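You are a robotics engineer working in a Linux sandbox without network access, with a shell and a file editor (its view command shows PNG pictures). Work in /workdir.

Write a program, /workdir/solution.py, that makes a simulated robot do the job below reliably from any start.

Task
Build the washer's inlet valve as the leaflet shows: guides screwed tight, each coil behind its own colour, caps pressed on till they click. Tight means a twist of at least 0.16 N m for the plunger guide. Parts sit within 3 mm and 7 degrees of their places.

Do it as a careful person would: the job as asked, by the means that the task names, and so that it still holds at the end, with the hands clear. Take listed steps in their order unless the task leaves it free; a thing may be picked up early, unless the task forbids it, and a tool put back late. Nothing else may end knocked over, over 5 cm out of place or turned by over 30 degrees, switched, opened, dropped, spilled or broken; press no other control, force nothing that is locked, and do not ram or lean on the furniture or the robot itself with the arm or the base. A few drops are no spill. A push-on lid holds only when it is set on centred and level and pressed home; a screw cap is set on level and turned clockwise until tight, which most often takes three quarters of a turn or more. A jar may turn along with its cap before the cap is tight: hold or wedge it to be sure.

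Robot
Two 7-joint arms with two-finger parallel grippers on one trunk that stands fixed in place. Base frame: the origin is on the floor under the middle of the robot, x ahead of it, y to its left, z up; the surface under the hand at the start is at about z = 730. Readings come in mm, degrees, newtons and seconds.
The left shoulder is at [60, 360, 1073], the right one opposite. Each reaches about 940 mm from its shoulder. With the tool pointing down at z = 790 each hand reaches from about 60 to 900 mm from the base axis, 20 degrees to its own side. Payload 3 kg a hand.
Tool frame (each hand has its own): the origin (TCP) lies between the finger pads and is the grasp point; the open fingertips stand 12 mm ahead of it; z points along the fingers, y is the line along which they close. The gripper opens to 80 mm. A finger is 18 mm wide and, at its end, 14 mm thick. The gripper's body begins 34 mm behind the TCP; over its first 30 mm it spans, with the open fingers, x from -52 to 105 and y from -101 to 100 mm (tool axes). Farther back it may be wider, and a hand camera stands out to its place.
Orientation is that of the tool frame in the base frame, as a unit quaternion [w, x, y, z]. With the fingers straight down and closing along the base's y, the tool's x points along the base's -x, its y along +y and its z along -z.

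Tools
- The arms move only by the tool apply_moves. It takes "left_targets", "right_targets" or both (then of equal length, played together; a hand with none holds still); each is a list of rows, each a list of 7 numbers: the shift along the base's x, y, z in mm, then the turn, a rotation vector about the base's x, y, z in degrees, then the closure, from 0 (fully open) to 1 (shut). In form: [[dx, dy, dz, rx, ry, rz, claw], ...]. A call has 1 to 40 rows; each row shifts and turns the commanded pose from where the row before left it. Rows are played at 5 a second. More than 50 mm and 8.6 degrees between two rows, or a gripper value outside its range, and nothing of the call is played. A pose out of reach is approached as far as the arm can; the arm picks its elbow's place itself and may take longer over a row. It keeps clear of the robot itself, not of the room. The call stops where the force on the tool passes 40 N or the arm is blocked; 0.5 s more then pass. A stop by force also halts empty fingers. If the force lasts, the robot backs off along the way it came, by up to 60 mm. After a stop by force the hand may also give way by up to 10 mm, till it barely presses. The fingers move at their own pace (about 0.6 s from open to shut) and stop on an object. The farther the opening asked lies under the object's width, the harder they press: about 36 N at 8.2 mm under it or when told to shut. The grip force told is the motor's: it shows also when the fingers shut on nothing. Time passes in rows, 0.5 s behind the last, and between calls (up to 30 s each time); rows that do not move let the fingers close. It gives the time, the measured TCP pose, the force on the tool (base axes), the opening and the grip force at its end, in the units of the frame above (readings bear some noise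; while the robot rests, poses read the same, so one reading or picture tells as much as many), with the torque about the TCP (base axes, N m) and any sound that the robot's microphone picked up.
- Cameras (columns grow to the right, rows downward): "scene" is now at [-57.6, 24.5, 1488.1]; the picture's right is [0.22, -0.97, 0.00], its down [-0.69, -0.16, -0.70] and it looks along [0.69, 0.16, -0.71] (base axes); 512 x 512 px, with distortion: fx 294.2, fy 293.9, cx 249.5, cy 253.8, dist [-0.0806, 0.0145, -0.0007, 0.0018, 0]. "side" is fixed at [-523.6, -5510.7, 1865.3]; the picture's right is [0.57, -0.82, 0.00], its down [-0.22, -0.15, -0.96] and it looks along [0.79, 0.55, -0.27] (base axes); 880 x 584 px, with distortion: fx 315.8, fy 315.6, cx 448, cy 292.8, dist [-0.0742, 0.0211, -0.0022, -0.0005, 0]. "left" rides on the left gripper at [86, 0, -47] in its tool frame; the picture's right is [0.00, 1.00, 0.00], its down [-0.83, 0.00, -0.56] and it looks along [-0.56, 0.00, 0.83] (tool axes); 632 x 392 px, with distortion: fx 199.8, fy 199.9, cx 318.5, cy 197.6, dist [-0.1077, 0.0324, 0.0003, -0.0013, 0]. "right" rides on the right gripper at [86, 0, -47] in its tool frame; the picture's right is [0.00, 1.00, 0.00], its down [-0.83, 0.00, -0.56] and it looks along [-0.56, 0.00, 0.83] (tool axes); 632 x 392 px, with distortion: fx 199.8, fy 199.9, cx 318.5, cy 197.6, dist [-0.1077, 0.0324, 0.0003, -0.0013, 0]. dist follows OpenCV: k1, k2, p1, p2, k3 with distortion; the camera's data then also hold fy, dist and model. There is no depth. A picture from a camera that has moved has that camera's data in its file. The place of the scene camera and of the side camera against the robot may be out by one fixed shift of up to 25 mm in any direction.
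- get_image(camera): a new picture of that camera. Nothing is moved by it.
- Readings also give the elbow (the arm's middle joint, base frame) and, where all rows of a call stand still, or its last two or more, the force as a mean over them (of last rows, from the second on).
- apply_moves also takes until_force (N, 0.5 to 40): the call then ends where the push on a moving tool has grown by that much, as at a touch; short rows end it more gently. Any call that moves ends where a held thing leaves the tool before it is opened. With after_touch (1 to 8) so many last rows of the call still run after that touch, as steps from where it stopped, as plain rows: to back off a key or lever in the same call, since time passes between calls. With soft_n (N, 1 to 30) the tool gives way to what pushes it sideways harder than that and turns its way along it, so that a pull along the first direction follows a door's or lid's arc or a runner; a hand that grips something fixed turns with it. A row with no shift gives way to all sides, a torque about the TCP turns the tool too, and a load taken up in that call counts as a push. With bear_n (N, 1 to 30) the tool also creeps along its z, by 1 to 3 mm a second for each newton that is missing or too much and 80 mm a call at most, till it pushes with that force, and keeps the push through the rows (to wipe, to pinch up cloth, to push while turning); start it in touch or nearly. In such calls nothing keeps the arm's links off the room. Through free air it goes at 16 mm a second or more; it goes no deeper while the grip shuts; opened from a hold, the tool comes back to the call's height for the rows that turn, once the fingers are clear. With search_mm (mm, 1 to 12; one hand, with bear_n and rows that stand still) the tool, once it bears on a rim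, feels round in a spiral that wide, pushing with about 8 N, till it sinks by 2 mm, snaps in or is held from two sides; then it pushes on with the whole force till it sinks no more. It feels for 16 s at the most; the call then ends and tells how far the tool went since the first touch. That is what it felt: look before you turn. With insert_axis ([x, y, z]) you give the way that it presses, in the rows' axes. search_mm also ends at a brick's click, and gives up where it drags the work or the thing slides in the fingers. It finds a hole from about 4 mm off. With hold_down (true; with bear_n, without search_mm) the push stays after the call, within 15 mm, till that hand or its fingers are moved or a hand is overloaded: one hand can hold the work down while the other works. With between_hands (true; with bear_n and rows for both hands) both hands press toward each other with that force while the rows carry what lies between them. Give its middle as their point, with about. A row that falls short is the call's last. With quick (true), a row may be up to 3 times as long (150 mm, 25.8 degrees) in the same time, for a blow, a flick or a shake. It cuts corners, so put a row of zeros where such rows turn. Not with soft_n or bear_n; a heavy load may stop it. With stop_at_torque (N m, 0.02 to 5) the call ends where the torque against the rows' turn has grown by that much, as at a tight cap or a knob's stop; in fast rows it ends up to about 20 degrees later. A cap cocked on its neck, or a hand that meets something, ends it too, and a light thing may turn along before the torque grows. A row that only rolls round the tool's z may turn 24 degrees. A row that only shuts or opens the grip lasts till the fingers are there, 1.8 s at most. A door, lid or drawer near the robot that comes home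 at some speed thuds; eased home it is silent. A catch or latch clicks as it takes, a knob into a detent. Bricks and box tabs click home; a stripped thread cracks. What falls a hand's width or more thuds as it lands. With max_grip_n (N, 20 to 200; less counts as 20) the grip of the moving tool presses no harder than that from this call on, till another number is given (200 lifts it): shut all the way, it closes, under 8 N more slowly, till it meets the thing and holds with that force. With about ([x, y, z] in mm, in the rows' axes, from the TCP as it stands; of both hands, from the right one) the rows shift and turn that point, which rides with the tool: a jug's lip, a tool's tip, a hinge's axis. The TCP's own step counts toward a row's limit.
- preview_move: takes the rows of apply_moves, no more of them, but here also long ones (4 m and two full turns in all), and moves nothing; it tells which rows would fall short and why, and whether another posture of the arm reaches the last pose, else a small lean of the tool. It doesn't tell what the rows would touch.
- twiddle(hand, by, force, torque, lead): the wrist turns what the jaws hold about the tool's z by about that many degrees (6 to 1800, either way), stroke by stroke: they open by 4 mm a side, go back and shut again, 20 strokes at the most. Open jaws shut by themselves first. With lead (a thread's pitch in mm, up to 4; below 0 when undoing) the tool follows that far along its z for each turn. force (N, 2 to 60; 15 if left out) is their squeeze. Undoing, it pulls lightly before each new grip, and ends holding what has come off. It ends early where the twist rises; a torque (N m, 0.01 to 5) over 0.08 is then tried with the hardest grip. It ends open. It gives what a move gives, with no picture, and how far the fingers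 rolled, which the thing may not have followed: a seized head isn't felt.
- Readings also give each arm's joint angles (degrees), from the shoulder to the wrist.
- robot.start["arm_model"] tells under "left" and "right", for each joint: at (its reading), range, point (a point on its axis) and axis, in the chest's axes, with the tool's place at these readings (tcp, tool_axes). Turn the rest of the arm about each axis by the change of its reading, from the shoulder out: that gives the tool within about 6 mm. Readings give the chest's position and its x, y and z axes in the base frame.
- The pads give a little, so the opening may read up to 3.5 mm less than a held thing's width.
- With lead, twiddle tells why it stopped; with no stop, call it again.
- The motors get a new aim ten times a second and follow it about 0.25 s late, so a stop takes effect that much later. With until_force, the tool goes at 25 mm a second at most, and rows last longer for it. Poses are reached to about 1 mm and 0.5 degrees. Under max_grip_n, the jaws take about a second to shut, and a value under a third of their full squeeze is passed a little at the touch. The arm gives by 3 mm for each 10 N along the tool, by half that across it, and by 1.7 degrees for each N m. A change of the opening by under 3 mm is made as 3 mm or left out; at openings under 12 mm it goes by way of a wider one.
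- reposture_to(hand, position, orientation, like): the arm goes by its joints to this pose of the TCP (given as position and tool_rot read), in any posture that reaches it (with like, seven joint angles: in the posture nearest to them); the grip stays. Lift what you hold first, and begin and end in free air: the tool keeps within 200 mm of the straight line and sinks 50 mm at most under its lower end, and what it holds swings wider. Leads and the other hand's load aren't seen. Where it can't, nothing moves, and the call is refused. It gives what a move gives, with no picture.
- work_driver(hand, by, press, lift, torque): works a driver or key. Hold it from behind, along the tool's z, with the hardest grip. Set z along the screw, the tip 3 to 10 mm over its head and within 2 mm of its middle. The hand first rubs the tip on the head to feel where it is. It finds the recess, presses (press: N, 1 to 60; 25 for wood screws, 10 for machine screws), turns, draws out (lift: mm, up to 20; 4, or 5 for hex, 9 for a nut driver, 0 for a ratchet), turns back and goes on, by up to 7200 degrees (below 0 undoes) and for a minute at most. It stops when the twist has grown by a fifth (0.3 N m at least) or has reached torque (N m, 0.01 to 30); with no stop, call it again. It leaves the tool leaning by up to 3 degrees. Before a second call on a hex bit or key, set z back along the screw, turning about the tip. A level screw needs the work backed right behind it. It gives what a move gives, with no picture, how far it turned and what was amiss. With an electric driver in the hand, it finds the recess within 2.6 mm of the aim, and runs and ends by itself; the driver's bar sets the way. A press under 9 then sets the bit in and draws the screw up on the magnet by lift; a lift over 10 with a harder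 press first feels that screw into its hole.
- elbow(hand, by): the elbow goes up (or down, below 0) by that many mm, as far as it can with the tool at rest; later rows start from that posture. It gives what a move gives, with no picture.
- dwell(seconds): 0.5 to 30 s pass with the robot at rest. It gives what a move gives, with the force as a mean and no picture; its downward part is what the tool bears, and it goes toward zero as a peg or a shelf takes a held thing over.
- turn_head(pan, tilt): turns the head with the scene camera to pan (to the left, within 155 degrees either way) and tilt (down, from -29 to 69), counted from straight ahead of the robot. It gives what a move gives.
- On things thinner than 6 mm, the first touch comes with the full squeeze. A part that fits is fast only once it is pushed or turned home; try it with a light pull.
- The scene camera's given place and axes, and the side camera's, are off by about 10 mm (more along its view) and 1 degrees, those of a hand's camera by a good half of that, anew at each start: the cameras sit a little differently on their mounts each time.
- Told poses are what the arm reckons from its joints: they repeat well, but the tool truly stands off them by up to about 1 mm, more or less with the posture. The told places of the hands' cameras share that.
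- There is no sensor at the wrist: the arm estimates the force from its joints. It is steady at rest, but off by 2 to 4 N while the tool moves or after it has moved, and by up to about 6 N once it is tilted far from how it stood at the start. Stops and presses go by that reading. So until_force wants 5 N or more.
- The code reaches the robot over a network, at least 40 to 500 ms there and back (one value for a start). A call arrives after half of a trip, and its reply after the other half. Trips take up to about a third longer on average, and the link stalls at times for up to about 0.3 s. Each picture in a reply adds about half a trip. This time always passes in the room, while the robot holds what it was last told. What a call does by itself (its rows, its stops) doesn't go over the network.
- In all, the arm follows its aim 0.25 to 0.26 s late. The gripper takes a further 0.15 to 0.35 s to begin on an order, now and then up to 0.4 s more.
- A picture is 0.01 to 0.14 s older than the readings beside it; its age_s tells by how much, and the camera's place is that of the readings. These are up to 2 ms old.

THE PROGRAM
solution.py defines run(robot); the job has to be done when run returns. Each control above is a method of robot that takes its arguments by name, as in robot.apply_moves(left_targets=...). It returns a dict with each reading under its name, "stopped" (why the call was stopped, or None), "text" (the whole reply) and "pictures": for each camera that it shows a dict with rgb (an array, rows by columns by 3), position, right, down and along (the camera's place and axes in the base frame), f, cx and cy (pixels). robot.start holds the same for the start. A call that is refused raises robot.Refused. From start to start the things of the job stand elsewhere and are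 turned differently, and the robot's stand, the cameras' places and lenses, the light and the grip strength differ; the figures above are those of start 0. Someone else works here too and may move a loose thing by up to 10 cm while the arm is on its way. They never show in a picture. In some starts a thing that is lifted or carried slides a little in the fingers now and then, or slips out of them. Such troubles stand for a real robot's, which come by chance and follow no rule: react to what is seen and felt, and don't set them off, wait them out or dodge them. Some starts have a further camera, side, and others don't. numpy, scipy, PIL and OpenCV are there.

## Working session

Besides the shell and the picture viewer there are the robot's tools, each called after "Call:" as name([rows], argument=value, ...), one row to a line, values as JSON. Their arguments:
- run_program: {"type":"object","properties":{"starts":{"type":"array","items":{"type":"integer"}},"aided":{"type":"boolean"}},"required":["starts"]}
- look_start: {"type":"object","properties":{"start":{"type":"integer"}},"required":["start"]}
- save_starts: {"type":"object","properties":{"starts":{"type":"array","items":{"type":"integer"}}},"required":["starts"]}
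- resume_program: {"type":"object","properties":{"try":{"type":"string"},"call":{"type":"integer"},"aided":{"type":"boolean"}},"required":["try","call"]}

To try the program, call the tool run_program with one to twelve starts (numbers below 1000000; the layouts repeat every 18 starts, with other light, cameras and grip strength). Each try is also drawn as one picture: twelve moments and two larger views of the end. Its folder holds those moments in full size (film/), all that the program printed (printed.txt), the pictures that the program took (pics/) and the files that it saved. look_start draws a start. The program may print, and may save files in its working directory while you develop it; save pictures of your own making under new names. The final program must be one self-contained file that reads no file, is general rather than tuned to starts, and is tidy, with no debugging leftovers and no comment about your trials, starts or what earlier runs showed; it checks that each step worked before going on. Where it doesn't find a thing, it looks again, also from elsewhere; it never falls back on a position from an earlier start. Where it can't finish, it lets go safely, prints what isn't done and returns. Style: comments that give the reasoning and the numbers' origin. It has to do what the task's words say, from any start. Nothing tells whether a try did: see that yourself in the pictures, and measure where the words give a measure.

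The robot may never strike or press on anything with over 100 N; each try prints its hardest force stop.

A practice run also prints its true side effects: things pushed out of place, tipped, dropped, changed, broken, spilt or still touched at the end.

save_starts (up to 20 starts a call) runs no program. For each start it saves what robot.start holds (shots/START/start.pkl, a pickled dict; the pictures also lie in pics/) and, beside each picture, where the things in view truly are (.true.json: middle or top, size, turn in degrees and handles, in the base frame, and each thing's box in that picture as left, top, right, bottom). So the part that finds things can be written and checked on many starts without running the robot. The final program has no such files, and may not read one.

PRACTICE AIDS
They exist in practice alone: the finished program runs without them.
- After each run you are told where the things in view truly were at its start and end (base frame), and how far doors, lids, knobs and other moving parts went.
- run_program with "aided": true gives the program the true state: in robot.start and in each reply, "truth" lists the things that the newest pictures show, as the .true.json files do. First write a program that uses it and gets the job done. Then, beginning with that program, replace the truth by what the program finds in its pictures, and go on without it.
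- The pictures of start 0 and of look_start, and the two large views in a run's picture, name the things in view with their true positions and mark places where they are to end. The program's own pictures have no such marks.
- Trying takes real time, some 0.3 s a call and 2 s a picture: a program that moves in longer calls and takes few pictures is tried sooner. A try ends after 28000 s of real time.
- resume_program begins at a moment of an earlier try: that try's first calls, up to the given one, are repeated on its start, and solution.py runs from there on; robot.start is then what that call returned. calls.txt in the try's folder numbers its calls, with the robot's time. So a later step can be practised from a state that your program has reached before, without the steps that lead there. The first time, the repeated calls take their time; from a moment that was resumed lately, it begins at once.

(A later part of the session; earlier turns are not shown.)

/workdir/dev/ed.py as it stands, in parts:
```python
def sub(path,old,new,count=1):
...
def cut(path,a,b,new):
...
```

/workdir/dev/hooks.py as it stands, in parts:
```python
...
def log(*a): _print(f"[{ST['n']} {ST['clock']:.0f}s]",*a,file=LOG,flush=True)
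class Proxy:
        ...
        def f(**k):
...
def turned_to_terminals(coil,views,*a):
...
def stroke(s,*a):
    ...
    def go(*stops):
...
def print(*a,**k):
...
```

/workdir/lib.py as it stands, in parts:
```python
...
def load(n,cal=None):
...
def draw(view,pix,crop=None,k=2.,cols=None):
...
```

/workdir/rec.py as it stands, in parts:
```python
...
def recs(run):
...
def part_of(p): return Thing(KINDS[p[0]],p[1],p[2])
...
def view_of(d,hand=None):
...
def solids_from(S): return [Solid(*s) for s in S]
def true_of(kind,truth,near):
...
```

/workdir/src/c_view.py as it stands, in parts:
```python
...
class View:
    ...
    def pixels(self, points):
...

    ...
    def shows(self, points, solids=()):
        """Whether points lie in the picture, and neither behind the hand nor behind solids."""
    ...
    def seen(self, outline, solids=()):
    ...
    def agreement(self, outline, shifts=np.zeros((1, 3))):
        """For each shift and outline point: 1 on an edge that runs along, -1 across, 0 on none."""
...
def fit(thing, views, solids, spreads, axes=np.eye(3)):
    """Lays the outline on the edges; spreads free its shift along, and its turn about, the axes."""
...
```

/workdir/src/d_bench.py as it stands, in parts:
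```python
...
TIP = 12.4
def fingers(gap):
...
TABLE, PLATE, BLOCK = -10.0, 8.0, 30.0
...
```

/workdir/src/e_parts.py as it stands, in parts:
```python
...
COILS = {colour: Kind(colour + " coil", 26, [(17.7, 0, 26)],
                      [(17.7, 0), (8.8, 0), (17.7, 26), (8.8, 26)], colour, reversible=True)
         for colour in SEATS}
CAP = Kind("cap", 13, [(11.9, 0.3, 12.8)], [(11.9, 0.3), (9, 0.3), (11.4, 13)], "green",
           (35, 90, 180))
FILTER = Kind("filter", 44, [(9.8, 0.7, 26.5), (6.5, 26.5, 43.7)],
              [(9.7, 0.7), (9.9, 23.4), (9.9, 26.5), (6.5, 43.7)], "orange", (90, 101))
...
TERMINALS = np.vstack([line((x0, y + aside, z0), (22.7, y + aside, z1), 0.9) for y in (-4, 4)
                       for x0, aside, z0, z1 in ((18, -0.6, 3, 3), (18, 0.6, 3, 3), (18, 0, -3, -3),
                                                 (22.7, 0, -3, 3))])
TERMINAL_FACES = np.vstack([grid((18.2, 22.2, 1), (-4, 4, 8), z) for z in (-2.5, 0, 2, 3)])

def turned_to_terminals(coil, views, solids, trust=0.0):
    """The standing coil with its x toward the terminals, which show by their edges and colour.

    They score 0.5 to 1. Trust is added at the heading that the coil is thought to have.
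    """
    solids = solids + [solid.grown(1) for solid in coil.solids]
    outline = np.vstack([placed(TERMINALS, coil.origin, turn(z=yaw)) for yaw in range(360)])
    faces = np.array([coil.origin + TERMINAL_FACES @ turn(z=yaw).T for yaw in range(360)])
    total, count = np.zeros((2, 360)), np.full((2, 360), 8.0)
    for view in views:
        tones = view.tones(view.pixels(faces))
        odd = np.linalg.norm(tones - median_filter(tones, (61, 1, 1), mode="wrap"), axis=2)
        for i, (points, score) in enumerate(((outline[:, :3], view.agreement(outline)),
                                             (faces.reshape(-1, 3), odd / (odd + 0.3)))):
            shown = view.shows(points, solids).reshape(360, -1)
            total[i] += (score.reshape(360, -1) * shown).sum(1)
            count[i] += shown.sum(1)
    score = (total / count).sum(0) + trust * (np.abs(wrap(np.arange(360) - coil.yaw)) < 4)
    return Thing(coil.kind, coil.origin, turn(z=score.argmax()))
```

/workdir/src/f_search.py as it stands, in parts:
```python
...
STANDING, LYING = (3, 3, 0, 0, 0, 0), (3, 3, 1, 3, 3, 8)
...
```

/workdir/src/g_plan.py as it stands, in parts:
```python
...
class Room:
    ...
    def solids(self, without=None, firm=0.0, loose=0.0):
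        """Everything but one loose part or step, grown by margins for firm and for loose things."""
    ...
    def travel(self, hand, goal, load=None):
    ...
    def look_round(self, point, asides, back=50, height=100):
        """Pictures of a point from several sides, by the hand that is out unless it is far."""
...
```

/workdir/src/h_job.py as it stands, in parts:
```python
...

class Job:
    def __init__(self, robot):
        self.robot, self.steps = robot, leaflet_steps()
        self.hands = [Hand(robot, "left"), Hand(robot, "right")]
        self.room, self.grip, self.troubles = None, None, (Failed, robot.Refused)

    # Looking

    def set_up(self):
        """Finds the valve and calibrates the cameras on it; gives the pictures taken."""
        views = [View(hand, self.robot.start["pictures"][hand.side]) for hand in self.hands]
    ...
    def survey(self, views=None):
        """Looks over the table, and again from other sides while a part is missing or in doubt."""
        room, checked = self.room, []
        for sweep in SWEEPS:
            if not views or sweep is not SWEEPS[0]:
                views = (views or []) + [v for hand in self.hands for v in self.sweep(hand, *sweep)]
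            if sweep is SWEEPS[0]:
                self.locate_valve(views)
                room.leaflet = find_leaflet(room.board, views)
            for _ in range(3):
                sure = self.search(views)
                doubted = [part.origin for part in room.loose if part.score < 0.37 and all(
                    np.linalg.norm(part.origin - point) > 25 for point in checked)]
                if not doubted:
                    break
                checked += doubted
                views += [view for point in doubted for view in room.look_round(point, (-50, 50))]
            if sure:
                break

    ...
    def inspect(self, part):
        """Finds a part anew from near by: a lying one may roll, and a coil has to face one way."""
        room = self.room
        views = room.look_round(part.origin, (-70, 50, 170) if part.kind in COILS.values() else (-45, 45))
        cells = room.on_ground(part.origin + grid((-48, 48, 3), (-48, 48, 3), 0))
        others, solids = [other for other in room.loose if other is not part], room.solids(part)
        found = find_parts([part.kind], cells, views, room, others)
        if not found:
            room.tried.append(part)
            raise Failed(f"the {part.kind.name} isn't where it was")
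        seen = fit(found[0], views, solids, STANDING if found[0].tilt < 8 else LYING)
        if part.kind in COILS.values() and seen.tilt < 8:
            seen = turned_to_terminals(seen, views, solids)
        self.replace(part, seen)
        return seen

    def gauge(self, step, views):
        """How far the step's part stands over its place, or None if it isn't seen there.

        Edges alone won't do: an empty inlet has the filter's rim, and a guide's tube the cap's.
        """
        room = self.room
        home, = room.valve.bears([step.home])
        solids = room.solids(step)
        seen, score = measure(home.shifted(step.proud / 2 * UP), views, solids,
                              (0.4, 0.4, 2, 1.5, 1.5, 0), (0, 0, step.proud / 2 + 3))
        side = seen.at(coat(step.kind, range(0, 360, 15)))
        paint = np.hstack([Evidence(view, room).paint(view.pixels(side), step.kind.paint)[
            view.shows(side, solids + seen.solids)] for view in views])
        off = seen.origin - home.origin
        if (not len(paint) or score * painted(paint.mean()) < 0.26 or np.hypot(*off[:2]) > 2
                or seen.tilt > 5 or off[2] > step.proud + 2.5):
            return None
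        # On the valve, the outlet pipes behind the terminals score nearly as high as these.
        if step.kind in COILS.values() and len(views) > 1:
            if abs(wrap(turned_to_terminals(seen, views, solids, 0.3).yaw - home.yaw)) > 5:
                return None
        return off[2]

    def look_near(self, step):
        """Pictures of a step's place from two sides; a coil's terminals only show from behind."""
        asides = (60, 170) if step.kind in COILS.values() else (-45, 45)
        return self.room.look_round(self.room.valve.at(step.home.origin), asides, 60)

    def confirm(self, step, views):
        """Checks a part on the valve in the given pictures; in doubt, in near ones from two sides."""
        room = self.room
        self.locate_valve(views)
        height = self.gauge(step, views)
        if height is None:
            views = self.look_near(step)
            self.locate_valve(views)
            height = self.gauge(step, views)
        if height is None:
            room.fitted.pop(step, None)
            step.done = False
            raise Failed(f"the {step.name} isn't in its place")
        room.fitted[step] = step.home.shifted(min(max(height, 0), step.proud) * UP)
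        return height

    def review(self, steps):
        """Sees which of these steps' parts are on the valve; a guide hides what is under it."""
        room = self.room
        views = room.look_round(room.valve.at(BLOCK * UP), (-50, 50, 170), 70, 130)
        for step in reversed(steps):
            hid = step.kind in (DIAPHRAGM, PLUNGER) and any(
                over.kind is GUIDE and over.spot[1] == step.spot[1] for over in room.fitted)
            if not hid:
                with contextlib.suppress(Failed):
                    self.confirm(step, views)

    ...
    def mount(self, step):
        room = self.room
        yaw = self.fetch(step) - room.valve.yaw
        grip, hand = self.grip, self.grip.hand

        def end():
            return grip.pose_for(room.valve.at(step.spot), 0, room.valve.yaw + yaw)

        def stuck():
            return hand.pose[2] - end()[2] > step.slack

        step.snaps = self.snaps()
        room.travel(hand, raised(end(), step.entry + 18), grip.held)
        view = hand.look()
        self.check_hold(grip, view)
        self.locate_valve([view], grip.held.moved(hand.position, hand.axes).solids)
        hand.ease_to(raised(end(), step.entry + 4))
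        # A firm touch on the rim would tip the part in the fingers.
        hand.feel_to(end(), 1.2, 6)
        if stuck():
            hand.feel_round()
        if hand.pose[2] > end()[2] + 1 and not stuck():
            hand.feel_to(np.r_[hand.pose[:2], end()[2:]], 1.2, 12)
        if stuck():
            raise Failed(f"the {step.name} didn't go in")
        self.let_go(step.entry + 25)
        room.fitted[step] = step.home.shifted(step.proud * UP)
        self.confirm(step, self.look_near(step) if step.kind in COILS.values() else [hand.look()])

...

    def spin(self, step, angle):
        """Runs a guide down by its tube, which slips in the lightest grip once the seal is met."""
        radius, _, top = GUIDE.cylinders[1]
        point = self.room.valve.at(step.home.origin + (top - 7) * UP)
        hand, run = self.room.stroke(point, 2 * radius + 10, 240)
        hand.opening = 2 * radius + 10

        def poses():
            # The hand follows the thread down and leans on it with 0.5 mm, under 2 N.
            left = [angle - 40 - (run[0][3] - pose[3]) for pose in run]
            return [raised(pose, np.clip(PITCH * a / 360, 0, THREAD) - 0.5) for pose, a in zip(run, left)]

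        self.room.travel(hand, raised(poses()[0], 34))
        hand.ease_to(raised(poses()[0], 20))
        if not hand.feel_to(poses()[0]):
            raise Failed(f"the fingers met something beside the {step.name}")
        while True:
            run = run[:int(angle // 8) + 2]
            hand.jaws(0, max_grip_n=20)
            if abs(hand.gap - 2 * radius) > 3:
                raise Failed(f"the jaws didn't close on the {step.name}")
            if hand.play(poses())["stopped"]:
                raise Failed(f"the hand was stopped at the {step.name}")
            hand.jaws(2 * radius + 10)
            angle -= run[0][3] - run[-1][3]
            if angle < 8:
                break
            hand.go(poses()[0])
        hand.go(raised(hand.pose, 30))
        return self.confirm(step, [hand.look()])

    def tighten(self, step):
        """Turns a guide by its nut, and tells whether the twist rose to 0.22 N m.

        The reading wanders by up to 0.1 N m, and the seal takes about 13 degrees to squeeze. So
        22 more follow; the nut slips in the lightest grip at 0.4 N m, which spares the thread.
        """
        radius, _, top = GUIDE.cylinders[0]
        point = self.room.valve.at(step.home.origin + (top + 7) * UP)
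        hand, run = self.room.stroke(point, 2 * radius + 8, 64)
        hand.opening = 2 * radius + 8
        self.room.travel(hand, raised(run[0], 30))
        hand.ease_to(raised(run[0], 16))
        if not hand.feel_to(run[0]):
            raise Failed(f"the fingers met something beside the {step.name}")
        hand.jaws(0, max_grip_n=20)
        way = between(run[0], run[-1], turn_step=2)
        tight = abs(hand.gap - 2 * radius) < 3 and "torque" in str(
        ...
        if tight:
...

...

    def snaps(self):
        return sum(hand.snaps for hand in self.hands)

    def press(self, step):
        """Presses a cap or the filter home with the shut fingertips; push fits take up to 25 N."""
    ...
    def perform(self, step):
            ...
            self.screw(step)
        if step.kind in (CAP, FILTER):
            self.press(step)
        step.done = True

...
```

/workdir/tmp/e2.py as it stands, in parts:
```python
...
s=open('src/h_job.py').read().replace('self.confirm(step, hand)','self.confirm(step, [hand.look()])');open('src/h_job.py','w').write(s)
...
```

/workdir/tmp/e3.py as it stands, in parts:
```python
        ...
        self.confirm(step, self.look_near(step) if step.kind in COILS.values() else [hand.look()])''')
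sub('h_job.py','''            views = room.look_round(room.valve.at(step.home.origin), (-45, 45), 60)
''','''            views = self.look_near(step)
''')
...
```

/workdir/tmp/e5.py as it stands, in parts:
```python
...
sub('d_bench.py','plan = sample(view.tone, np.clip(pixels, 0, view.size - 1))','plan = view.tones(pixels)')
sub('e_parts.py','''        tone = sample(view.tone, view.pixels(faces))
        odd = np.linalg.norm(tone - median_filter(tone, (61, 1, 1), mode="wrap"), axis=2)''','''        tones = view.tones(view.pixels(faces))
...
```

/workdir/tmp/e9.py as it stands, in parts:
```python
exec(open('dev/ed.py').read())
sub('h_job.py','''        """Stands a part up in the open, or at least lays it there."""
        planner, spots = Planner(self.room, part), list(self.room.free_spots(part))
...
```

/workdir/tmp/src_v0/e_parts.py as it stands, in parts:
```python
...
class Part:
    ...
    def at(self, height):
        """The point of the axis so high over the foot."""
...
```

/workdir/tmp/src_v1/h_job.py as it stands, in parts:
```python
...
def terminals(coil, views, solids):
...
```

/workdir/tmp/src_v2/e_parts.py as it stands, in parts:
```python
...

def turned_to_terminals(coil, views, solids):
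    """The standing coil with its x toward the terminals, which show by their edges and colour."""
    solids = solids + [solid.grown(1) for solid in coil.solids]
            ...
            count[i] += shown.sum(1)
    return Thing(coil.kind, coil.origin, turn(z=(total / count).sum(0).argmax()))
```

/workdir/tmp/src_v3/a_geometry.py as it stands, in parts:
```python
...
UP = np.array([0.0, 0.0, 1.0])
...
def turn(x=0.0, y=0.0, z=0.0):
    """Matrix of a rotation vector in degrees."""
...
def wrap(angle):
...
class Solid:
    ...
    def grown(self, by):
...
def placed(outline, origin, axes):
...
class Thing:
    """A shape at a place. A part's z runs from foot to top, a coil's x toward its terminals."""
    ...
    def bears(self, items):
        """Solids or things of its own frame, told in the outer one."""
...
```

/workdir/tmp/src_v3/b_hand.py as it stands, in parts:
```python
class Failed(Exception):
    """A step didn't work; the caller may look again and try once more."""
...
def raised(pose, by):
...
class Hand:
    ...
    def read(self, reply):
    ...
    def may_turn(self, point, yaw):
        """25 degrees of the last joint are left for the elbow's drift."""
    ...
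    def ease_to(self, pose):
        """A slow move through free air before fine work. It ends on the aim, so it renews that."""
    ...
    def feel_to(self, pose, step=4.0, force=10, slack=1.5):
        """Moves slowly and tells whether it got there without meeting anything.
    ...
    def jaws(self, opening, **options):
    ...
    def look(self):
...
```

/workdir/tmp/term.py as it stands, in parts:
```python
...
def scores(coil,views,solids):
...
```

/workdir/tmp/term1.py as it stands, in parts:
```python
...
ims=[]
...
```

```bash
cd /workdir && cp -r src tmp/src_v4 && python3 - <<'E'
exec(open('dev/ed.py').read())
sub('e_parts.py','''def turned_to_terminals(coil, views, solids, trust=0.0):
    """The standing coil with its x toward the terminals, which show by their edges and colour.

    They score 0.5 to 1. Trust is added at the heading that the coil is thought to have.
    """''','''def turned_to_terminals(coil, views, solids):
    """The standing coil with its x toward the terminals, which show by their edges and colour."""''')
sub('e_parts.py','''    score = (total / count).sum(0) + trust * (np.abs(wrap(np.arange(360) - coil.yaw)) < 4)
    return Thing(coil.kind, coil.origin, turn(z=score.argmax()))''','''    return Thing(coil.kind, coil.origin, turn(z=(total / count).sum(0).argmax()))''')
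cut('h_job.py','''        # On the valve, the outlet pipes behind''','''        return off[2]''','')
cut('h_job.py','''    def look_near(self, step):''','''    def confirm(''','')
sub('h_job.py','''            views = self.look_near(step)
''','''            views = room.look_round(room.valve.at(step.home.origin), (-45, 45), 60)
''')
sub('h_job.py','''self.confirm(step, self.look_near(step) if step.kind in COILS.values() else [hand.look()])''','''self.confirm(step, [hand.look()])''')
sub('h_job.py','''    def spin(self, step, angle):''','''    def straddle(self, step, hand, pose, opening, depth):
        """Comes down around a part on the valve, the last stretch by touch."""
        hand.opening = opening
        self.room.travel(hand, raised(pose, depth + 14))
        hand.ease_to(raised(pose, depth))
        if not hand.feel_to(pose):
            raise Failed(f"the fingers met something beside the {step.name}")

    def spin(self, step, angle):''')
sub('h_job.py','''        hand.opening = 2 * radius + 10

        def poses():''','''
        def poses():''')
cut('h_job.py','''        self.room.travel(hand, raised(poses()[0], 34))''','''        while True:''','''        self.straddle(step, hand, poses()[0], 2 * radius + 10, 20)
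''')
cut('h_job.py','''        hand.opening = 2 * radius + 8
''','''        hand.jaws(0, max_grip_n=20)
        way =''','''        self.straddle(step, hand, run[0], 2 * radius + 8, 16)
''')
sub('h_job.py','''    def snaps(self):''','''    def face(self, step):
        """Turns a coil on its guide if it has turned in the fingers.

        Its terminals are seen to 2 degrees, so 3 leave a margin to the 7 that the task allows.
        """
        room, (radius, _, top) = self.room, step.kind.cylinders[0]
        for _ in range(6):
            views = room.look_round(room.valve.at(step.home.origin), ALL_ROUND, 60)
            self.confirm(step, views)
            (coil,), solids = room.valve.bears([step.home]), room.solids(step)
            coil = turned_to_terminals(fit(coil, views, solids, (0.4, 0.4, 2, 0, 0, 0)), views, solids)
            off = wrap(coil.yaw - room.valve.yaw)
            if abs(off) < 3.5:
                return
            # Only the coil's top 7 mm are taken, above the terminals.
            hand, run = room.stroke(coil.at((top + TIP - 7) * UP), 2 * radius + 10, int(abs(off)) + 8)
            start = run[0 if off > 0 else -1]
            self.straddle(step, hand, start, 2 * radius + 10, 16)
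            hand.jaws(0, max_grip_n=20)
            hand.go(np.r_[start[:3], np.clip(start[3] - off, run[-1][3], run[0][3]), start[4]])
            hand.jaws(2 * radius + 10)
            hand.go(raised(hand.pose, 40))
        raise Failed(f"the {step.name} doesn't face the right way")

    def snaps(self):''')
sub('h_job.py','''        if step.kind in (CAP, FILTER):
            self.press(step)''','''        if step.kind in COILS.values():
            self.face(step)
        if step.kind in (CAP, FILTER):
            self.press(step)''')
sub('h_job.py','''(-70, 50, 170) if part.kind in COILS.values() else (-45, 45))''','''ALL_ROUND if part.kind in COILS.values() else BOTH_SIDES)''')
sub('h_job.py','''room.valve.at(step.home.origin), (-45, 45), 60)''','''room.valve.at(step.home.origin), BOTH_SIDES, 60)''')
sub('h_job.py','''room.look_round(room.valve.at(BLOCK * UP), (-50, 50, 170), 70, 130)''','''room.look_round(room.valve.at(BLOCK * UP), ALL_ROUND, 70, 130)''')
sub('h_job.py','''room.look_round(point, (-50, 50))''','''room.look_round(point, BOTH_SIDES)''')
sub('h_job.py','''

class Job:''','''
# Turns of the hand against its arm's line, for near pictures; a coil's terminals need all three.
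BOTH_SIDES, ALL_ROUND = (-45, 45), (-60, 55, 170)


class Job:''')
E
cat >> dev/hooks.py <<'E'
TWIST={}
_fetch=Job.fetch
def fetch(s,step):
    yaw=_fetch(s,step)
    d=TWIST.get(step.kind.name,0)
    if d and s.grip.hand.may_turn(s.room.valve.origin,yaw+d): log('INJECT twist',d);return yaw+d
    if d: log('INJECT twist',-d);return yaw-d
    return yaw
Job.fetch=fetch
E
sed -i 's/^TWIST={}/TWIST={"red coil":6,"blue coil":-25,"yellow coil":100}/' dev/hooks.py; ./mk.sh
```

```text
1856 solution.py
```

Call:
run_program(starts=[102,103,106,107], aided=true)

```text
start 102: the program ran to its end; ended at 1346 s after 611 calls; force stops 1, the hardest at 43 N; side effects: none; picture: runs/033_start102/film.png
truly, at the start (base frame, mm): diaphragm middle [559.0, 20.0, 751.0], turned -49.0 degrees; plunger middle [769.0, 296.0, 758.0], turned 49.0 degrees; red coil middle [732.0, -285.0, 753.0], turned -90.0 degrees; diaphragm middle [542.0, -68.0, 751.0], turned -136.0 degrees; plunger middle [593.0, -77.0, 758.0], turned 4.0 degrees; blue coil middle [562.0, -190.0, 753.0], turned -90.0 degrees; diaphragm middle [577.0, 277.0, 751.0], turned 79.0 degrees; plunger middle [793.0, 137.0, 758.0], turned 36.0 degrees; yellow coil middle [724.0, -213.0, 753.0], turned -128.0 degrees; inlet filter middle [784.0, -237.0, 762.0], turned -86.0 degrees; plunger guide middle [740.0, 150.0, 771.0], turned -90.0 degrees; coil cap middle [645.0, -180.0, 746.0], turned -90.0 degrees; plunger guide middle [755.0, 230.0, 771.0], turned -90.0 degrees; coil cap middle [645.0, -242.0, 746.0], turned -90.0 degrees; plunger guide middle [640.0, 265.0, 771.0], turned -90.0 degrees; coil cap middle [639.0, -284.0, 746.0], turned -176.0 degrees
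truly, at the end (base frame, mm): red coil middle [743.0, 44.0, 810.0], turned -88.0 degrees; blue coil middle [743.0, -18.0, 810.0], turned -90.0 degrees; yellow coil middle [743.0, -83.0, 810.0], turned -92.0 degrees; inlet filter middle [683.0, -19.0, 776.0], turned -85.0 degrees; plunger guide middle [740.0, 45.0, 801.0], turned -99.0 degrees; coil cap middle [740.0, 45.0, 830.0], turned -75.0 degrees; plunger guide middle [741.0, -19.0, 801.0], turned -91.0 degrees; coil cap middle [741.0, -19.0, 830.0], turned -105.0 degrees; plunger guide middle [741.0, -83.0, 801.0], turned -105.0 degrees; coil cap middle [741.0, -83.0, 830.0], turned -176.0 degrees
guide at the red seat: the left hand was stopped on its way
The valve is built.

start 103: the program ran to its end; ended at 1276 s after 570 calls; force stops 0; side effects: none; picture: runs/033_start103/film.png
truly, at the start (base frame, mm): diaphragm middle [627.0, 142.0, 751.0], turned 125.0 degrees; plunger middle [456.0, 179.0, 758.0], turned -46.0 degrees; red coil middle [687.0, -263.0, 753.0], turned 0.0 degrees; diaphragm middle [484.0, -5.0, 751.0], turned 35.0 degrees; plunger middle [683.0, 188.0, 758.0], turned -100.0 degrees; blue coil middle [513.0, -190.0, 753.0], turned -90.0 degrees; diaphragm middle [490.0, 295.0, 751.0], turned -20.0 degrees; plunger middle [629.0, -173.0, 758.0], turned -137.0 degrees; yellow coil middle [688.0, -200.0, 753.0], turned -90.0 degrees; inlet filter middle [509.0, -320.0, 762.0], turned 0.0 degrees; plunger guide middle [683.0, 137.0, 760.0], turned -172.0 degrees; coil cap middle [595.0, -180.0, 746.0], turned -90.0 degrees; plunger guide middle [705.0, 230.0, 771.0], turned -90.0 degrees; coil cap middle [595.0, -242.0, 746.0], turned -90.0 degrees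; plunger guide middle [590.0, 265.0, 771.0], turned -90.0 degrees; coil cap middle [595.0, -304.0, 746.0], turned -90.0 degrees
truly, at the end (base frame, mm): red coil middle [692.0, 45.0, 810.0], turned -90.0 degrees; blue coil middle [692.0, -19.0, 810.0], turned -89.0 degrees; yellow coil middle [693.0, -83.0, 810.0], turned -88.0 degrees; inlet filter middle [632.0, -18.0, 776.0], turned 15.0 degrees; plunger guide middle [690.0, -82.0, 801.0], turned -111.0 degrees; coil cap middle [690.0, 46.0, 830.0], turned -75.0 degrees; plunger guide middle [690.0, 46.0, 801.0], turned -90.0 degrees; coil cap middle [690.0, -18.0, 830.0], turned -90.0 degrees; plunger guide middle [690.0, -18.0, 801.0], turned -106.0 degrees; coil cap middle [690.0, -82.0, 830.0], turned -75.0 degrees
The valve is built.

start 106: the program ran to its end; ended at 1370 s after 621 calls; force stops 0; side effects: none; picture: runs/033_start106/film.png
truly, at the start (base frame, mm): diaphragm middle [370.0, 306.0, 751.0], turned 86.0 degrees; plunger middle [498.0, 359.0, 758.0], turned 75.0 degrees; red coil middle [600.0, -251.0, 753.0], turned -83.0 degrees; diaphragm middle [442.0, 8.0, 751.0], turned 169.0 degrees; plunger middle [339.0, -106.0, 748.0], turned 131.0 degrees; blue coil middle [412.0, -140.0, 753.0], turned -90.0 degrees; diaphragm middle [427.0, 348.0, 751.0], turned 53.0 degrees; plunger middle [667.0, -55.0, 758.0], turned 27.0 degrees; yellow coil middle [587.0, -150.0, 753.0], turned -90.0 degrees; inlet filter middle [371.0, 66.0, 762.0], turned -167.0 degrees; plunger guide middle [590.0, 200.0, 771.0], turned -90.0 degrees; coil cap middle [495.0, -130.0, 746.0], turned -90.0 degrees; plunger guide middle [605.0, 280.0, 771.0], turned -90.0 degrees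; coil cap middle [490.0, -207.0, 746.0], turned -10.0 degrees; plunger guide middle [500.0, 268.0, 760.0], turned -143.0 degrees; coil cap middle [495.0, -254.0, 746.0], turned -90.0 degrees
truly, at the end (base frame, mm): diaphragm middle [590.0, 30.0, 781.0], turned 72.0 degrees; plunger middle [590.0, -33.0, 799.0], turned 61.0 degrees; red coil middle [592.0, 95.0, 810.0], turned -90.0 degrees; diaphragm middle [590.0, 94.0, 781.0], turned 165.0 degrees; blue coil middle [592.0, 30.0, 810.0], turned -90.0 degrees; diaphragm middle [590.0, -33.0, 781.0], turned 35.0 degrees; plunger middle [590.0, 93.0, 799.0], turned 20.0 degrees; yellow coil middle [593.0, -34.0, 810.0], turned -91.0 degrees; inlet filter middle [532.0, 31.0, 776.0], turned 148.0 degrees; plunger guide middle [590.0, 94.0, 801.0], turned -91.0 degrees; coil cap middle [590.0, 94.0, 830.0], turned -90.0 degrees; plunger guide middle [590.0, 30.0, 801.0], turned -105.0 degrees; coil cap middle [590.0, 30.0, 830.0], turned -9.0 degrees; plunger guide middle [590.0, -34.0, 801.0], turned -10.0 degrees; coil cap middle [590.0, -34.0, 830.0], turned -73.0 degrees
cap at the yellow seat: the cap isn't where it was
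The valve is built.

start 107: the program ran to its end; ended at 1274 s after 520 calls; force stops 1, the hardest at 40 N; side effects: none; picture: runs/033_start107/film.png
truly, at the start (base frame, mm): diaphragm middle [690.0, 194.0, 751.0], turned 7.0 degrees; plunger middle [780.0, 270.0, 758.0], turned -141.0 degrees; red coil middle [732.0, -285.0, 753.0], turned -90.0 degrees; diaphragm middle [808.0, 171.0, 751.0], turned 98.0 degrees; plunger middle [487.0, 224.0, 748.0], turned 106.0 degrees; blue coil middle [593.0, -185.0, 753.0], turned -42.0 degrees; diaphragm middle [593.0, 29.0, 751.0], turned 4.0 degrees; plunger middle [833.0, -40.0, 758.0], turned -55.0 degrees; yellow coil middle [737.0, -200.0, 753.0], turned -90.0 degrees; inlet filter middle [794.0, -273.0, 762.0], turned 118.0 degrees; plunger guide middle [740.0, 150.0, 771.0], turned -90.0 degrees; coil cap middle [661.0, -170.0, 746.0], turned -47.0 degrees; plunger guide middle [755.0, 230.0, 771.0], turned -90.0 degrees; coil cap middle [645.0, -242.0, 746.0], turned -90.0 degrees; plunger guide middle [640.0, 265.0, 771.0], turned -90.0 degrees; coil cap middle [645.0, -304.0, 746.0], turned -90.0 degrees
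truly, at the end (base frame, mm): diaphragm middle [740.0, -84.0, 781.0], turned -9.0 degrees; plunger middle [741.0, -20.0, 799.0], turned -169.0 degrees; red coil middle [745.0, 44.0, 810.0], turned -91.0 degrees; diaphragm middle [741.0, 44.0, 781.0], turned 97.0 degrees; plunger middle [740.0, -84.0, 799.0], turned 91.0 degrees; blue coil middle [743.0, -20.0, 810.0], turned -90.0 degrees; diaphragm middle [741.0, -20.0, 781.0], turned 3.0 degrees; plunger middle [741.0, 44.0, 799.0], turned -57.0 degrees; yellow coil middle [743.0, -84.0, 810.0], turned -89.0 degrees; inlet filter middle [683.0, -19.0, 776.0], turned 134.0 degrees; plunger guide middle [742.0, 44.0, 801.0], turned -91.0 degrees; coil cap middle [742.0, 44.0, 830.0], turned -31.0 degrees; plunger guide middle [741.0, -20.0, 801.0], turned -93.0 degrees; coil cap middle [741.0, -20.0, 830.0], turned -90.0 degrees; plunger guide middle [741.0, -84.0, 801.0], turned -107.0 degrees; coil cap middle [741.0, -84.0, 830.0], turned -75.0 degrees
The valve is built.
```

```bash
cd /workdir && python3 dev/sum.py 033 | cut -c1-420; grep -h "terminals\|INJECT" runs/033_start10[27]/log.txt | cut -c1-90 | grep -v "err.*0. \]"; grep -n "40 N\|43 N" runs/033*/log.txt | cut -c1-230
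```

```text
== 033_start102 [611 1346s] end
  [34 16/0/16] 128:plun:touch818 
142 guid l apply {} z 890.3 gap 0.0 F [-1.7, -0.6, 2.6] STOP  4 the held thing left the tool 
142 guide at the red seat: the left hand was stopped on its way
   150 gauge NONE guide at the red seat; 154 gauge NONE guide at the red seat; [179 10/6/12] 193:guid:touch829 244:guid:touch829 295:guid:touch830 350 INJECT twist 6; 378 INJECT twist -25; 420 INJECT twist 100; 539:cap:touch841 540:cap:touch841 541:cap:SEARCH 588:filt:touch814 589:filt:touch813 590:filt:touch812 
598 filt r apply {'until_force': 15} z 814.4 gap 0.0 F [0.2, 0.6, 1.8] STOP  18 the force on the tool changed by as much as was asked 
599 filt r apply {'until_force': 28} z 810.0 gap 0.0 F [-1.3, 0.5, 3.5] STOP  14 the force on the tool passed its limit at 43 N (the readings are from after the stop) 
611 The valve is built.
  
== 033_start103 [570 1276s] end
  [34 16/0/16] 
239 plan guide [ -3.7 123.9  21.1] 2s None 270:guid:touch830 324 INJECT twist 6; 394 INJECT twist -25; 436 INJECT twist 100; 545:filt:touch816 546:filt:touch815 547:filt:touch814 548:filt:SEARCH 
557 filt r apply {'until_force': 15} z 814.9 gap 0.0 F [0.6, 0.2, 1.4] STOP  20 the force on the tool changed by as much as was asked 
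558 filt r apply {'until_force': 28} z 810.6 gap 0.0 F [-2.2, -0.3, 3.8] STOP  20 the force on the tool changed by as much as was asked 
570 The valve is built.
  
== 033_start106 [621 1370s] end
  [34 16/0/16] 80:diap:touch792 R 147:guid:touch830 198:guid:touch829 271:guid:touch829 325 INJECT twist 6; 329:red:touch816 397 INJECT twist -25; R 441 INJECT twist 100; 445:yell:touch845 446:yell:touch845 R 
525 cap at the yellow seat: the cap isn't where it was
   533 gauge NONE cap at the yellow seat; 537 gauge NONE cap at the yellow seat; [563 2/14/12] R 
608 filt r apply {'until_force': 15} z 810.1 gap 0.0 F [1.0, 1.5, 1.6] STOP  18 the force on the tool changed by as much as was asked 
   R 
621 The valve is built.
  
== 033_start107 [520 1274s] end
  [34 16/0/16] 148:guid:touch830 199:guid:touch831 250:guid:touch830 304 INJECT twist 6; 346 INJECT twist -25; 388 INJECT twist 100; 497:filt:touch813 498:filt:touch811 499:filt:touch811 
507 filt r apply {'until_force': 15} z 815.1 gap 0.0 F [-1.5, -0.8, 1.3] STOP  18 the force on the tool changed by as much as was asked 
508 filt r apply {'until_force': 28} z 810.4 gap 9.9 F [-1.4, -0.5, 2.1] STOP  12 the force on the tool passed its limit at 40 N (the readings are from after the stop) 
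520 The valve is built.
  
[341 785s]   terminals 4 err [-0.4  0.8 -0.7] tilt 0/0 head -86/-90
[350 800s] INJECT twist 6
[363 829s]   terminals 3 err [-1.2  1.5  0.4] tilt 0/0 head -87/-88
[369 848s]   terminals 2 err [-0.5  0.7 -0.7] tilt 0/0 head -88/-90
[378 864s] INJECT twist -25
[391 892s]   terminals -26 err [-1.   1.1  0.8] tilt 0/0 head -116/-117
[405 922s]   terminals -1 err [-1.3  1.8  0.6] tilt 0/0 head -91/-90
[411 941s]   terminals -36 err [-0.4  1.4 -0.7] tilt 0/0 head -126/-128
[420 958s] INJECT twist 100
[433 991s]   terminals 99 err [-0.9  1.7  0.6] tilt 0/0 head 9/8
[447 1020s]   terminals -20 err [-0.6  1.4  0.6] tilt 0/0 head -110/-90
[461 1050s]   terminals 22 err [-0.8  1.1  0.6] tilt 0/0 head -68/-69
[475 1080s]   terminals -21 err [-0.8  1.5  0.6] tilt 0/0 head -111/-91
[489 1110s]   terminals 24 err [-1.1  1.4  0.7] tilt 0/0 head -66/-69
[503 1140s]   terminals -2 err [-0.6  1.6  0.7] tilt 0/0 head -92/-92
[295 768s]   terminals -1 err [ 0.7 -0.6  0.2] tilt 0/0 head -91/-90
[304 786s] INJECT twist 6
[317 817s]   terminals 6 err [ 0.7 -0.4  0.9] tilt 0/0 head -84/-83
[331 849s]   terminals -2 err [-0.  -0.3  0.8] tilt 0/0 head -92/-91
[337 869s]   terminals 48 err [ 0.1 -0.5  0.2] tilt 0/0 head -42/-42
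[346 890s] INJECT twist -25
[359 921s]   terminals -25 err [-0.4 -0.5  1. ] tilt 0/0 head -115/-115
[373 954s]   terminals 0 err [-0.1 -0.5  0.7] tilt 0/0 head -90/-90
[379 975s]   terminals 0 err [ 0.8 -0.4  0.2] tilt 0/0 head -90/-90
[388 992s] INJECT twist 100
[401 1026s]   terminals 99 err [0.2 0.  1. ] tilt 0/0 head 9/10
[415 1058s]   terminals 1 err [ 0.7 -0.4  0.5] tilt 0/0 head -89/-89
runs/033_start102/log.txt:210:[599 1318s]    r apply {'until_force': 28} z 810.0 gap 0.0 F [-1.3, 0.5, 3.5] M [-0.08, 0.0, 0.13] STOP  14 the force on the tool passed its limit at 43 N (the readings are from after the stop) 
runs/033_start107/log.txt:170:[508 1242s]    r apply {'until_force': 28} z 810.4 gap 9.9 F [-1.4, -0.5, 2.1] M [0.02, 0.13, 0.2] STOP  12 the force on the tool passed its limit at 40 N (the readings are from after the stop) 
```

```bash
cd /workdir && export PYTHONPATH=$PYTHONPATH:tmp:. && cat > tmp/term2.py <<'E'
from term import *
import matplotlib; matplotlib.use('Agg')
E
python3 -c "import matplotlib" ; cat > tmp/term2.py <<'E'
from term import *
rows=[]
for r in recs('033_start102'):
    if r['what']=='gauge' and r['part'][0]=='yellow coil' and r['n'] in (447,461,503) and len(r['views'])==3:
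        V=[view_of(v) for v in r['views']];p=part_of(r['seen']);S=solids_from(r['solids']);ims=[]
        s=scores(p,V,S);print(r['n'],p.origin,p.tilt,[(a,round(s[a],2)) for a in range(-30,31,3)])
        for v in V:
            c=v.pixels(p.origin[None])[0];o=v.seen(placed(TERMINALS,p.origin,turn(z=-20)),S+[q.grown(1) for q in p.solids])
            ims.append(draw(v,v.pixels(o[::2,:3]) if r['n']==447 else [],(c[0]-60,c[1]-50,c[0]+60,c[1]+50),4)[:396,:476])
        rows.append(np.hstack(ims))
cv2.imwrite('tmp/t.png',np.vstack(rows)[:,:,::-1])
E
python3 tmp/term2.py
```

```text
447 [740.02 -81.66 810.56] 0.5735959354897902 [(-30, np.float64(0.31)), (-27, np.float64(0.37)), (-24, np.float64(0.41)), (-21, np.float64(0.62)), (-18, np.float64(0.47)), (-15, np.float64(0.28)), (-12, np.float64(0.25)), (-9, np.float64(0.22)), (-6, np.float64(0.18)), (-3, np.float64(0.35)), (0, np.float64(0.54)), (3, np.float64(0.51)), (6, np.float64(-0.01)), (9, np.float64(-0.06)), (12, np.float64(-0.04)), (15, np.float64(-0.03)), (18, np.float64(-0.04)), (21, np.float64(-0.13)), (24, np.float64(-0.05)), (27, np.float64(-0.17)), (30, np.float64(-0.13))]
461 [739.96 -81.92 810.59] 0.7840835427368461 [(-30, np.float64(0.34)), (-27, np.float64(0.3)), (-24, np.float64(0.24)), (-21, np.float64(0.16)), (-18, np.float64(0.15)), (-15, np.float64(0.1)), (-12, np.float64(0.09)), (-9, np.float64(0.05)), (-6, np.float64(0.09)), (-3, np.float64(0.11)), (0, np.float64(0.17)), (3, np.float64(0.08)), (6, np.float64(-0.13)), (9, np.float64(-0.21)), (12, np.float64(-0.13)), (15, np.float64(-0.06)), (18, np.float64(-0.06)), (21, np.float64(0.4)), (24, np.float64(0.4)), (27, np.float64(-0.08)), (30, np.float64(-0.15))]
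503 [739.95 -81.45 810.61] 1.193353300783924 [(-30, np.float64(0.3)), (-27, np.float64(0.39)), (-24, np.float64(0.55)), (-21, np.float64(0.56)), (-18, np.float64(0.29)), (-15, np.float64(0.21)), (-12, np.float64(0.16)), (-9, np.float64(0.12)), (-6, np.float64(0.22)), (-3, np.float64(0.58)), (0, np.float64(0.61)), (3, np.float64(0.18)), (6, np.float64(-0.02)), (9, np.float64(-0.06)), (12, np.float64(-0.07)), (15, np.float64(-0.01)), (18, np.float64(0.05)), (21, np.float64(0.06)), (24, np.float64(0.01)), (27, np.float64(-0.13)), (30, np.float64(-0.13))]Traceback (most recent call last):
  File "<string>", line 1, in <module>
    import matplotlib
ModuleNotFoundError: No module named 'matplotlib'
```

View /workdir/tmp/t.png

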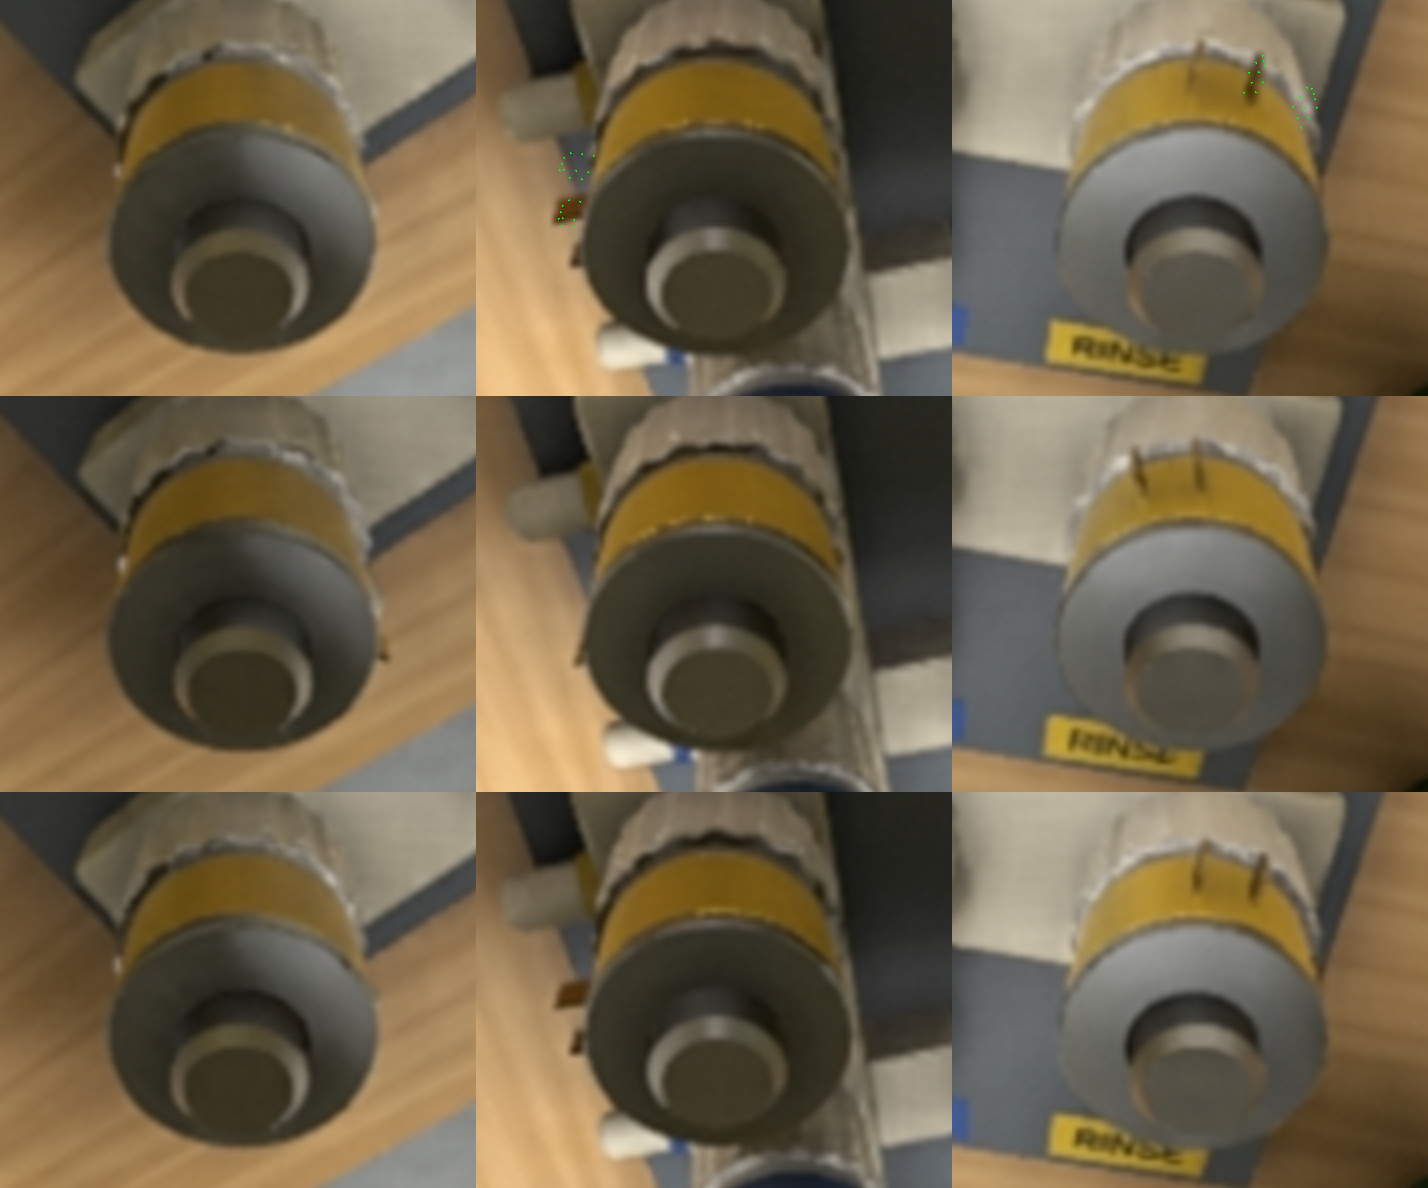

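```bash
cd /workdir && export PYTHONPATH=$PYTHONPATH:tmp:. && cat > tmp/term3.py <<'E'
from rec import *
import glob,os
from multiprocessing import Pool
def raw(coil,views,solids):
    solids = solids + [solid.grown(1) for solid in coil.solids]
    outline = np.vstack([placed(TERMINALS, coil.origin, turn(z=yaw)) for yaw in range(360)])
    faces = np.array([coil.origin + TERMINAL_FACES @ turn(z=yaw).T for yaw in range(360)])
    out=[]
    for view in views:
        tones = view.tones(view.pixels(faces))
        odd = np.linalg.norm(tones - median_filter(tones, (61, 1, 1), mode="wrap"), axis=2)
        out.append([(np.float16(score.reshape(360,-1)),view.shows(points, solids).reshape(360, -1)) for points, score in ((outline[:, :3], view.agreement(outline)),(faces.reshape(-1, 3), odd / (odd + 0.3)))])
    return out
def job(run):
    out=[]
    for r in recs(run):
        if r['what'] in('gauge','inspect') and 'coil' in r['part'][0] and len(r['views'])>=3:
            V=[view_of(v) for v in r['views']];p=part_of(r.get('seen') or r['part']);t=true_of(p.kind,[t for v in V for t in v.truth],p.origin)
            if not t or np.linalg.norm(t[0]-p.origin)>5 or t[1]>5: continue
            S=[s for s in solids_from(r['solids']) if not (len(s.half)==2 and abs(s.half[0]-17.7)<.01 and np.linalg.norm(s.centre-p.origin)<5)]
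            p=fit(Thing(p.kind,p.origin),V,S,(.4,.4,2,0,0,0) if r['what']=='gauge' else STANDING)
            out.append((run,r['n'],r['what'],p.kind.name,t[2]+90,raw(p,V,S)))
    return out
if __name__=='__main__':
    R=[os.path.basename(d) for k in('023','024','031','032','033') for d in sorted(glob.glob(f'runs/{k}*'))]
    with Pool(2) as P: O=sum(P.map(job,R),[])
    pickle.dump(O,open('tmp/term3.pkl','wb'));print(len(O))
E
time python3 tmp/term3.py; cat > tmp/term4.py <<'E'
from rec import *
O=pickle.load(open('tmp/term3.pkl','rb'))
side=[TERMINALS[:,1]>0,TERMINAL_FACES[:,1]>0]
def plates(R,c0):
    total,count=np.zeros((2,2,360)),np.full((2,2,360),c0)
    for v in R:
        for i,(s,sh) in enumerate(v):
            for j,m in enumerate((side[i],~side[i])):
                total[i,j]+=(np.float32(s)*sh)[:,m].sum(1);count[i,j]+=sh[:,m].sum(1)
    return total,count
def ev(name,f):
    for what in('inspect','gauge'):
        E=[];M=[]
        for run,n,w,k,t,R in O:
            if w!=what: continue
            s=f(R);d=wrap(np.arange(360)-t);e=d[s.argmax()];E.append(e);M.append((s[np.abs(d)<4].max()-s[np.abs(d)>8].max())/s[np.abs(d)<4].max())
        E=np.array(E);M=np.sort(M);print(name,what,len(E),'bad',np.round(E[np.abs(E)>3.1]),'sd %.2f'%E[np.abs(E)<8].std(),'margins',M[:6].round(2),np.median(M).round(2))
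def old(R):
    t,c=plates(R,4.);return (t.sum(1)/c.sum(1)).sum(0)
def mn(R,a,c0=4.,w=1):
    t,c=plates(R,c0);p=(t/c);p=p[0]+w*p[1];return a*p.min(0)+(1-a)*p.mean(0)
ev('old',old)
for a in(.5,1):
    for w in (0.5,1,2): ev(f'min{a} w{w}',lambda R:mn(R,a,4.,w))
ev('min1 c12',lambda R:mn(R,1,12.))
ev('min.5 c12',lambda R:mn(R,.5,12.))
E
python3 tmp/term4.py
```

```text
163
old inspect 62 bad [4.] sd 1.01 margins [0.37 0.41 0.42 0.45 0.47 0.48] 0.56
old gauge 101 bad [-20. -20. -21.  21.] sd 0.92 margins [-0.14 -0.06 -0.04 -0.01  0.01  0.14] 0.32
min0.5 w0.5 inspect 62 bad [4.] sd 1.09 margins [0.57 0.63 0.66 0.68 0.72 0.73] 0.82
min0.5 w0.5 gauge 101 bad [-21. -20. -67.  20. -47.] sd 0.96 margins [-0.87 -0.78 -0.2  -0.03 -0.    0.01] 0.58
min0.5 w1 inspect 62 bad [4.] sd 1.02 margins [0.54 0.59 0.62 0.62 0.63 0.64] 0.72
min0.5 w1 gauge 101 bad [-21. -21. -67.  20.  69.] sd 0.90 margins [-0.58 -0.37 -0.25 -0.2  -0.04  0.05] 0.47
min0.5 w2 inspect 62 bad [] sd 0.86 margins [0.46 0.51 0.52 0.54 0.54 0.54] 0.64
min0.5 w2 gauge 101 bad [-21. -21. -67.  21.  57.] sd 0.84 margins [-0.45 -0.3  -0.21 -0.2  -0.19  0.07] 0.39
min1 w0.5 inspect 62 bad [4.] sd 1.11 margins [0.71 0.72 0.79 0.81 0.83 0.86] 0.99
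min1 w0.5 gauge 101 bad [-24. -24. -67.  20.] sd 1.02 margins [-9.11 -2.33 -0.14  0.15  0.15  0.23] 0.66
min1 w1 inspect 62 bad [4.] sd 1.04 margins [0.67 0.67 0.71 0.74 0.74 0.76] 0.86
min1 w1 gauge 101 bad [-24. -24. -67.  20.  69.] sd 0.96 margins [-1.49 -1.11 -0.98 -0.36 -0.15  0.08] 0.53
min1 w2 inspect 62 bad [] sd 0.88 margins [0.53 0.57 0.58 0.62 0.63 0.64] 0.73
min1 w2 gauge 101 bad [-25. -25. -67.  21.  57.] sd 0.86 margins [-0.85 -0.73 -0.55 -0.44 -0.24  0.05] 0.43
min1 c12 inspect 62 bad [4.] sd 1.07 margins [0.67 0.68 0.7  0.72 0.73 0.74] 0.85
min1 c12 gauge 101 bad [-24. -24. -67. -25.  20.  69.] sd 0.95 margins [-1.84 -1.4  -1.27 -0.49 -0.3  -0.02] 0.53
min.5 c12 inspect 62 bad [4.] sd 1.05 margins [0.52 0.57 0.61 0.61 0.62 0.63] 0.71
min.5 c12 gauge 101 bad [-21. -21. -67. -21.  20.  69.] sd 0.91 margins [-0.67 -0.46 -0.37 -0.27 -0.16 -0.02] 0.47
real	0m49.688s
user	1m25.678s
sys	0m2.648s
```

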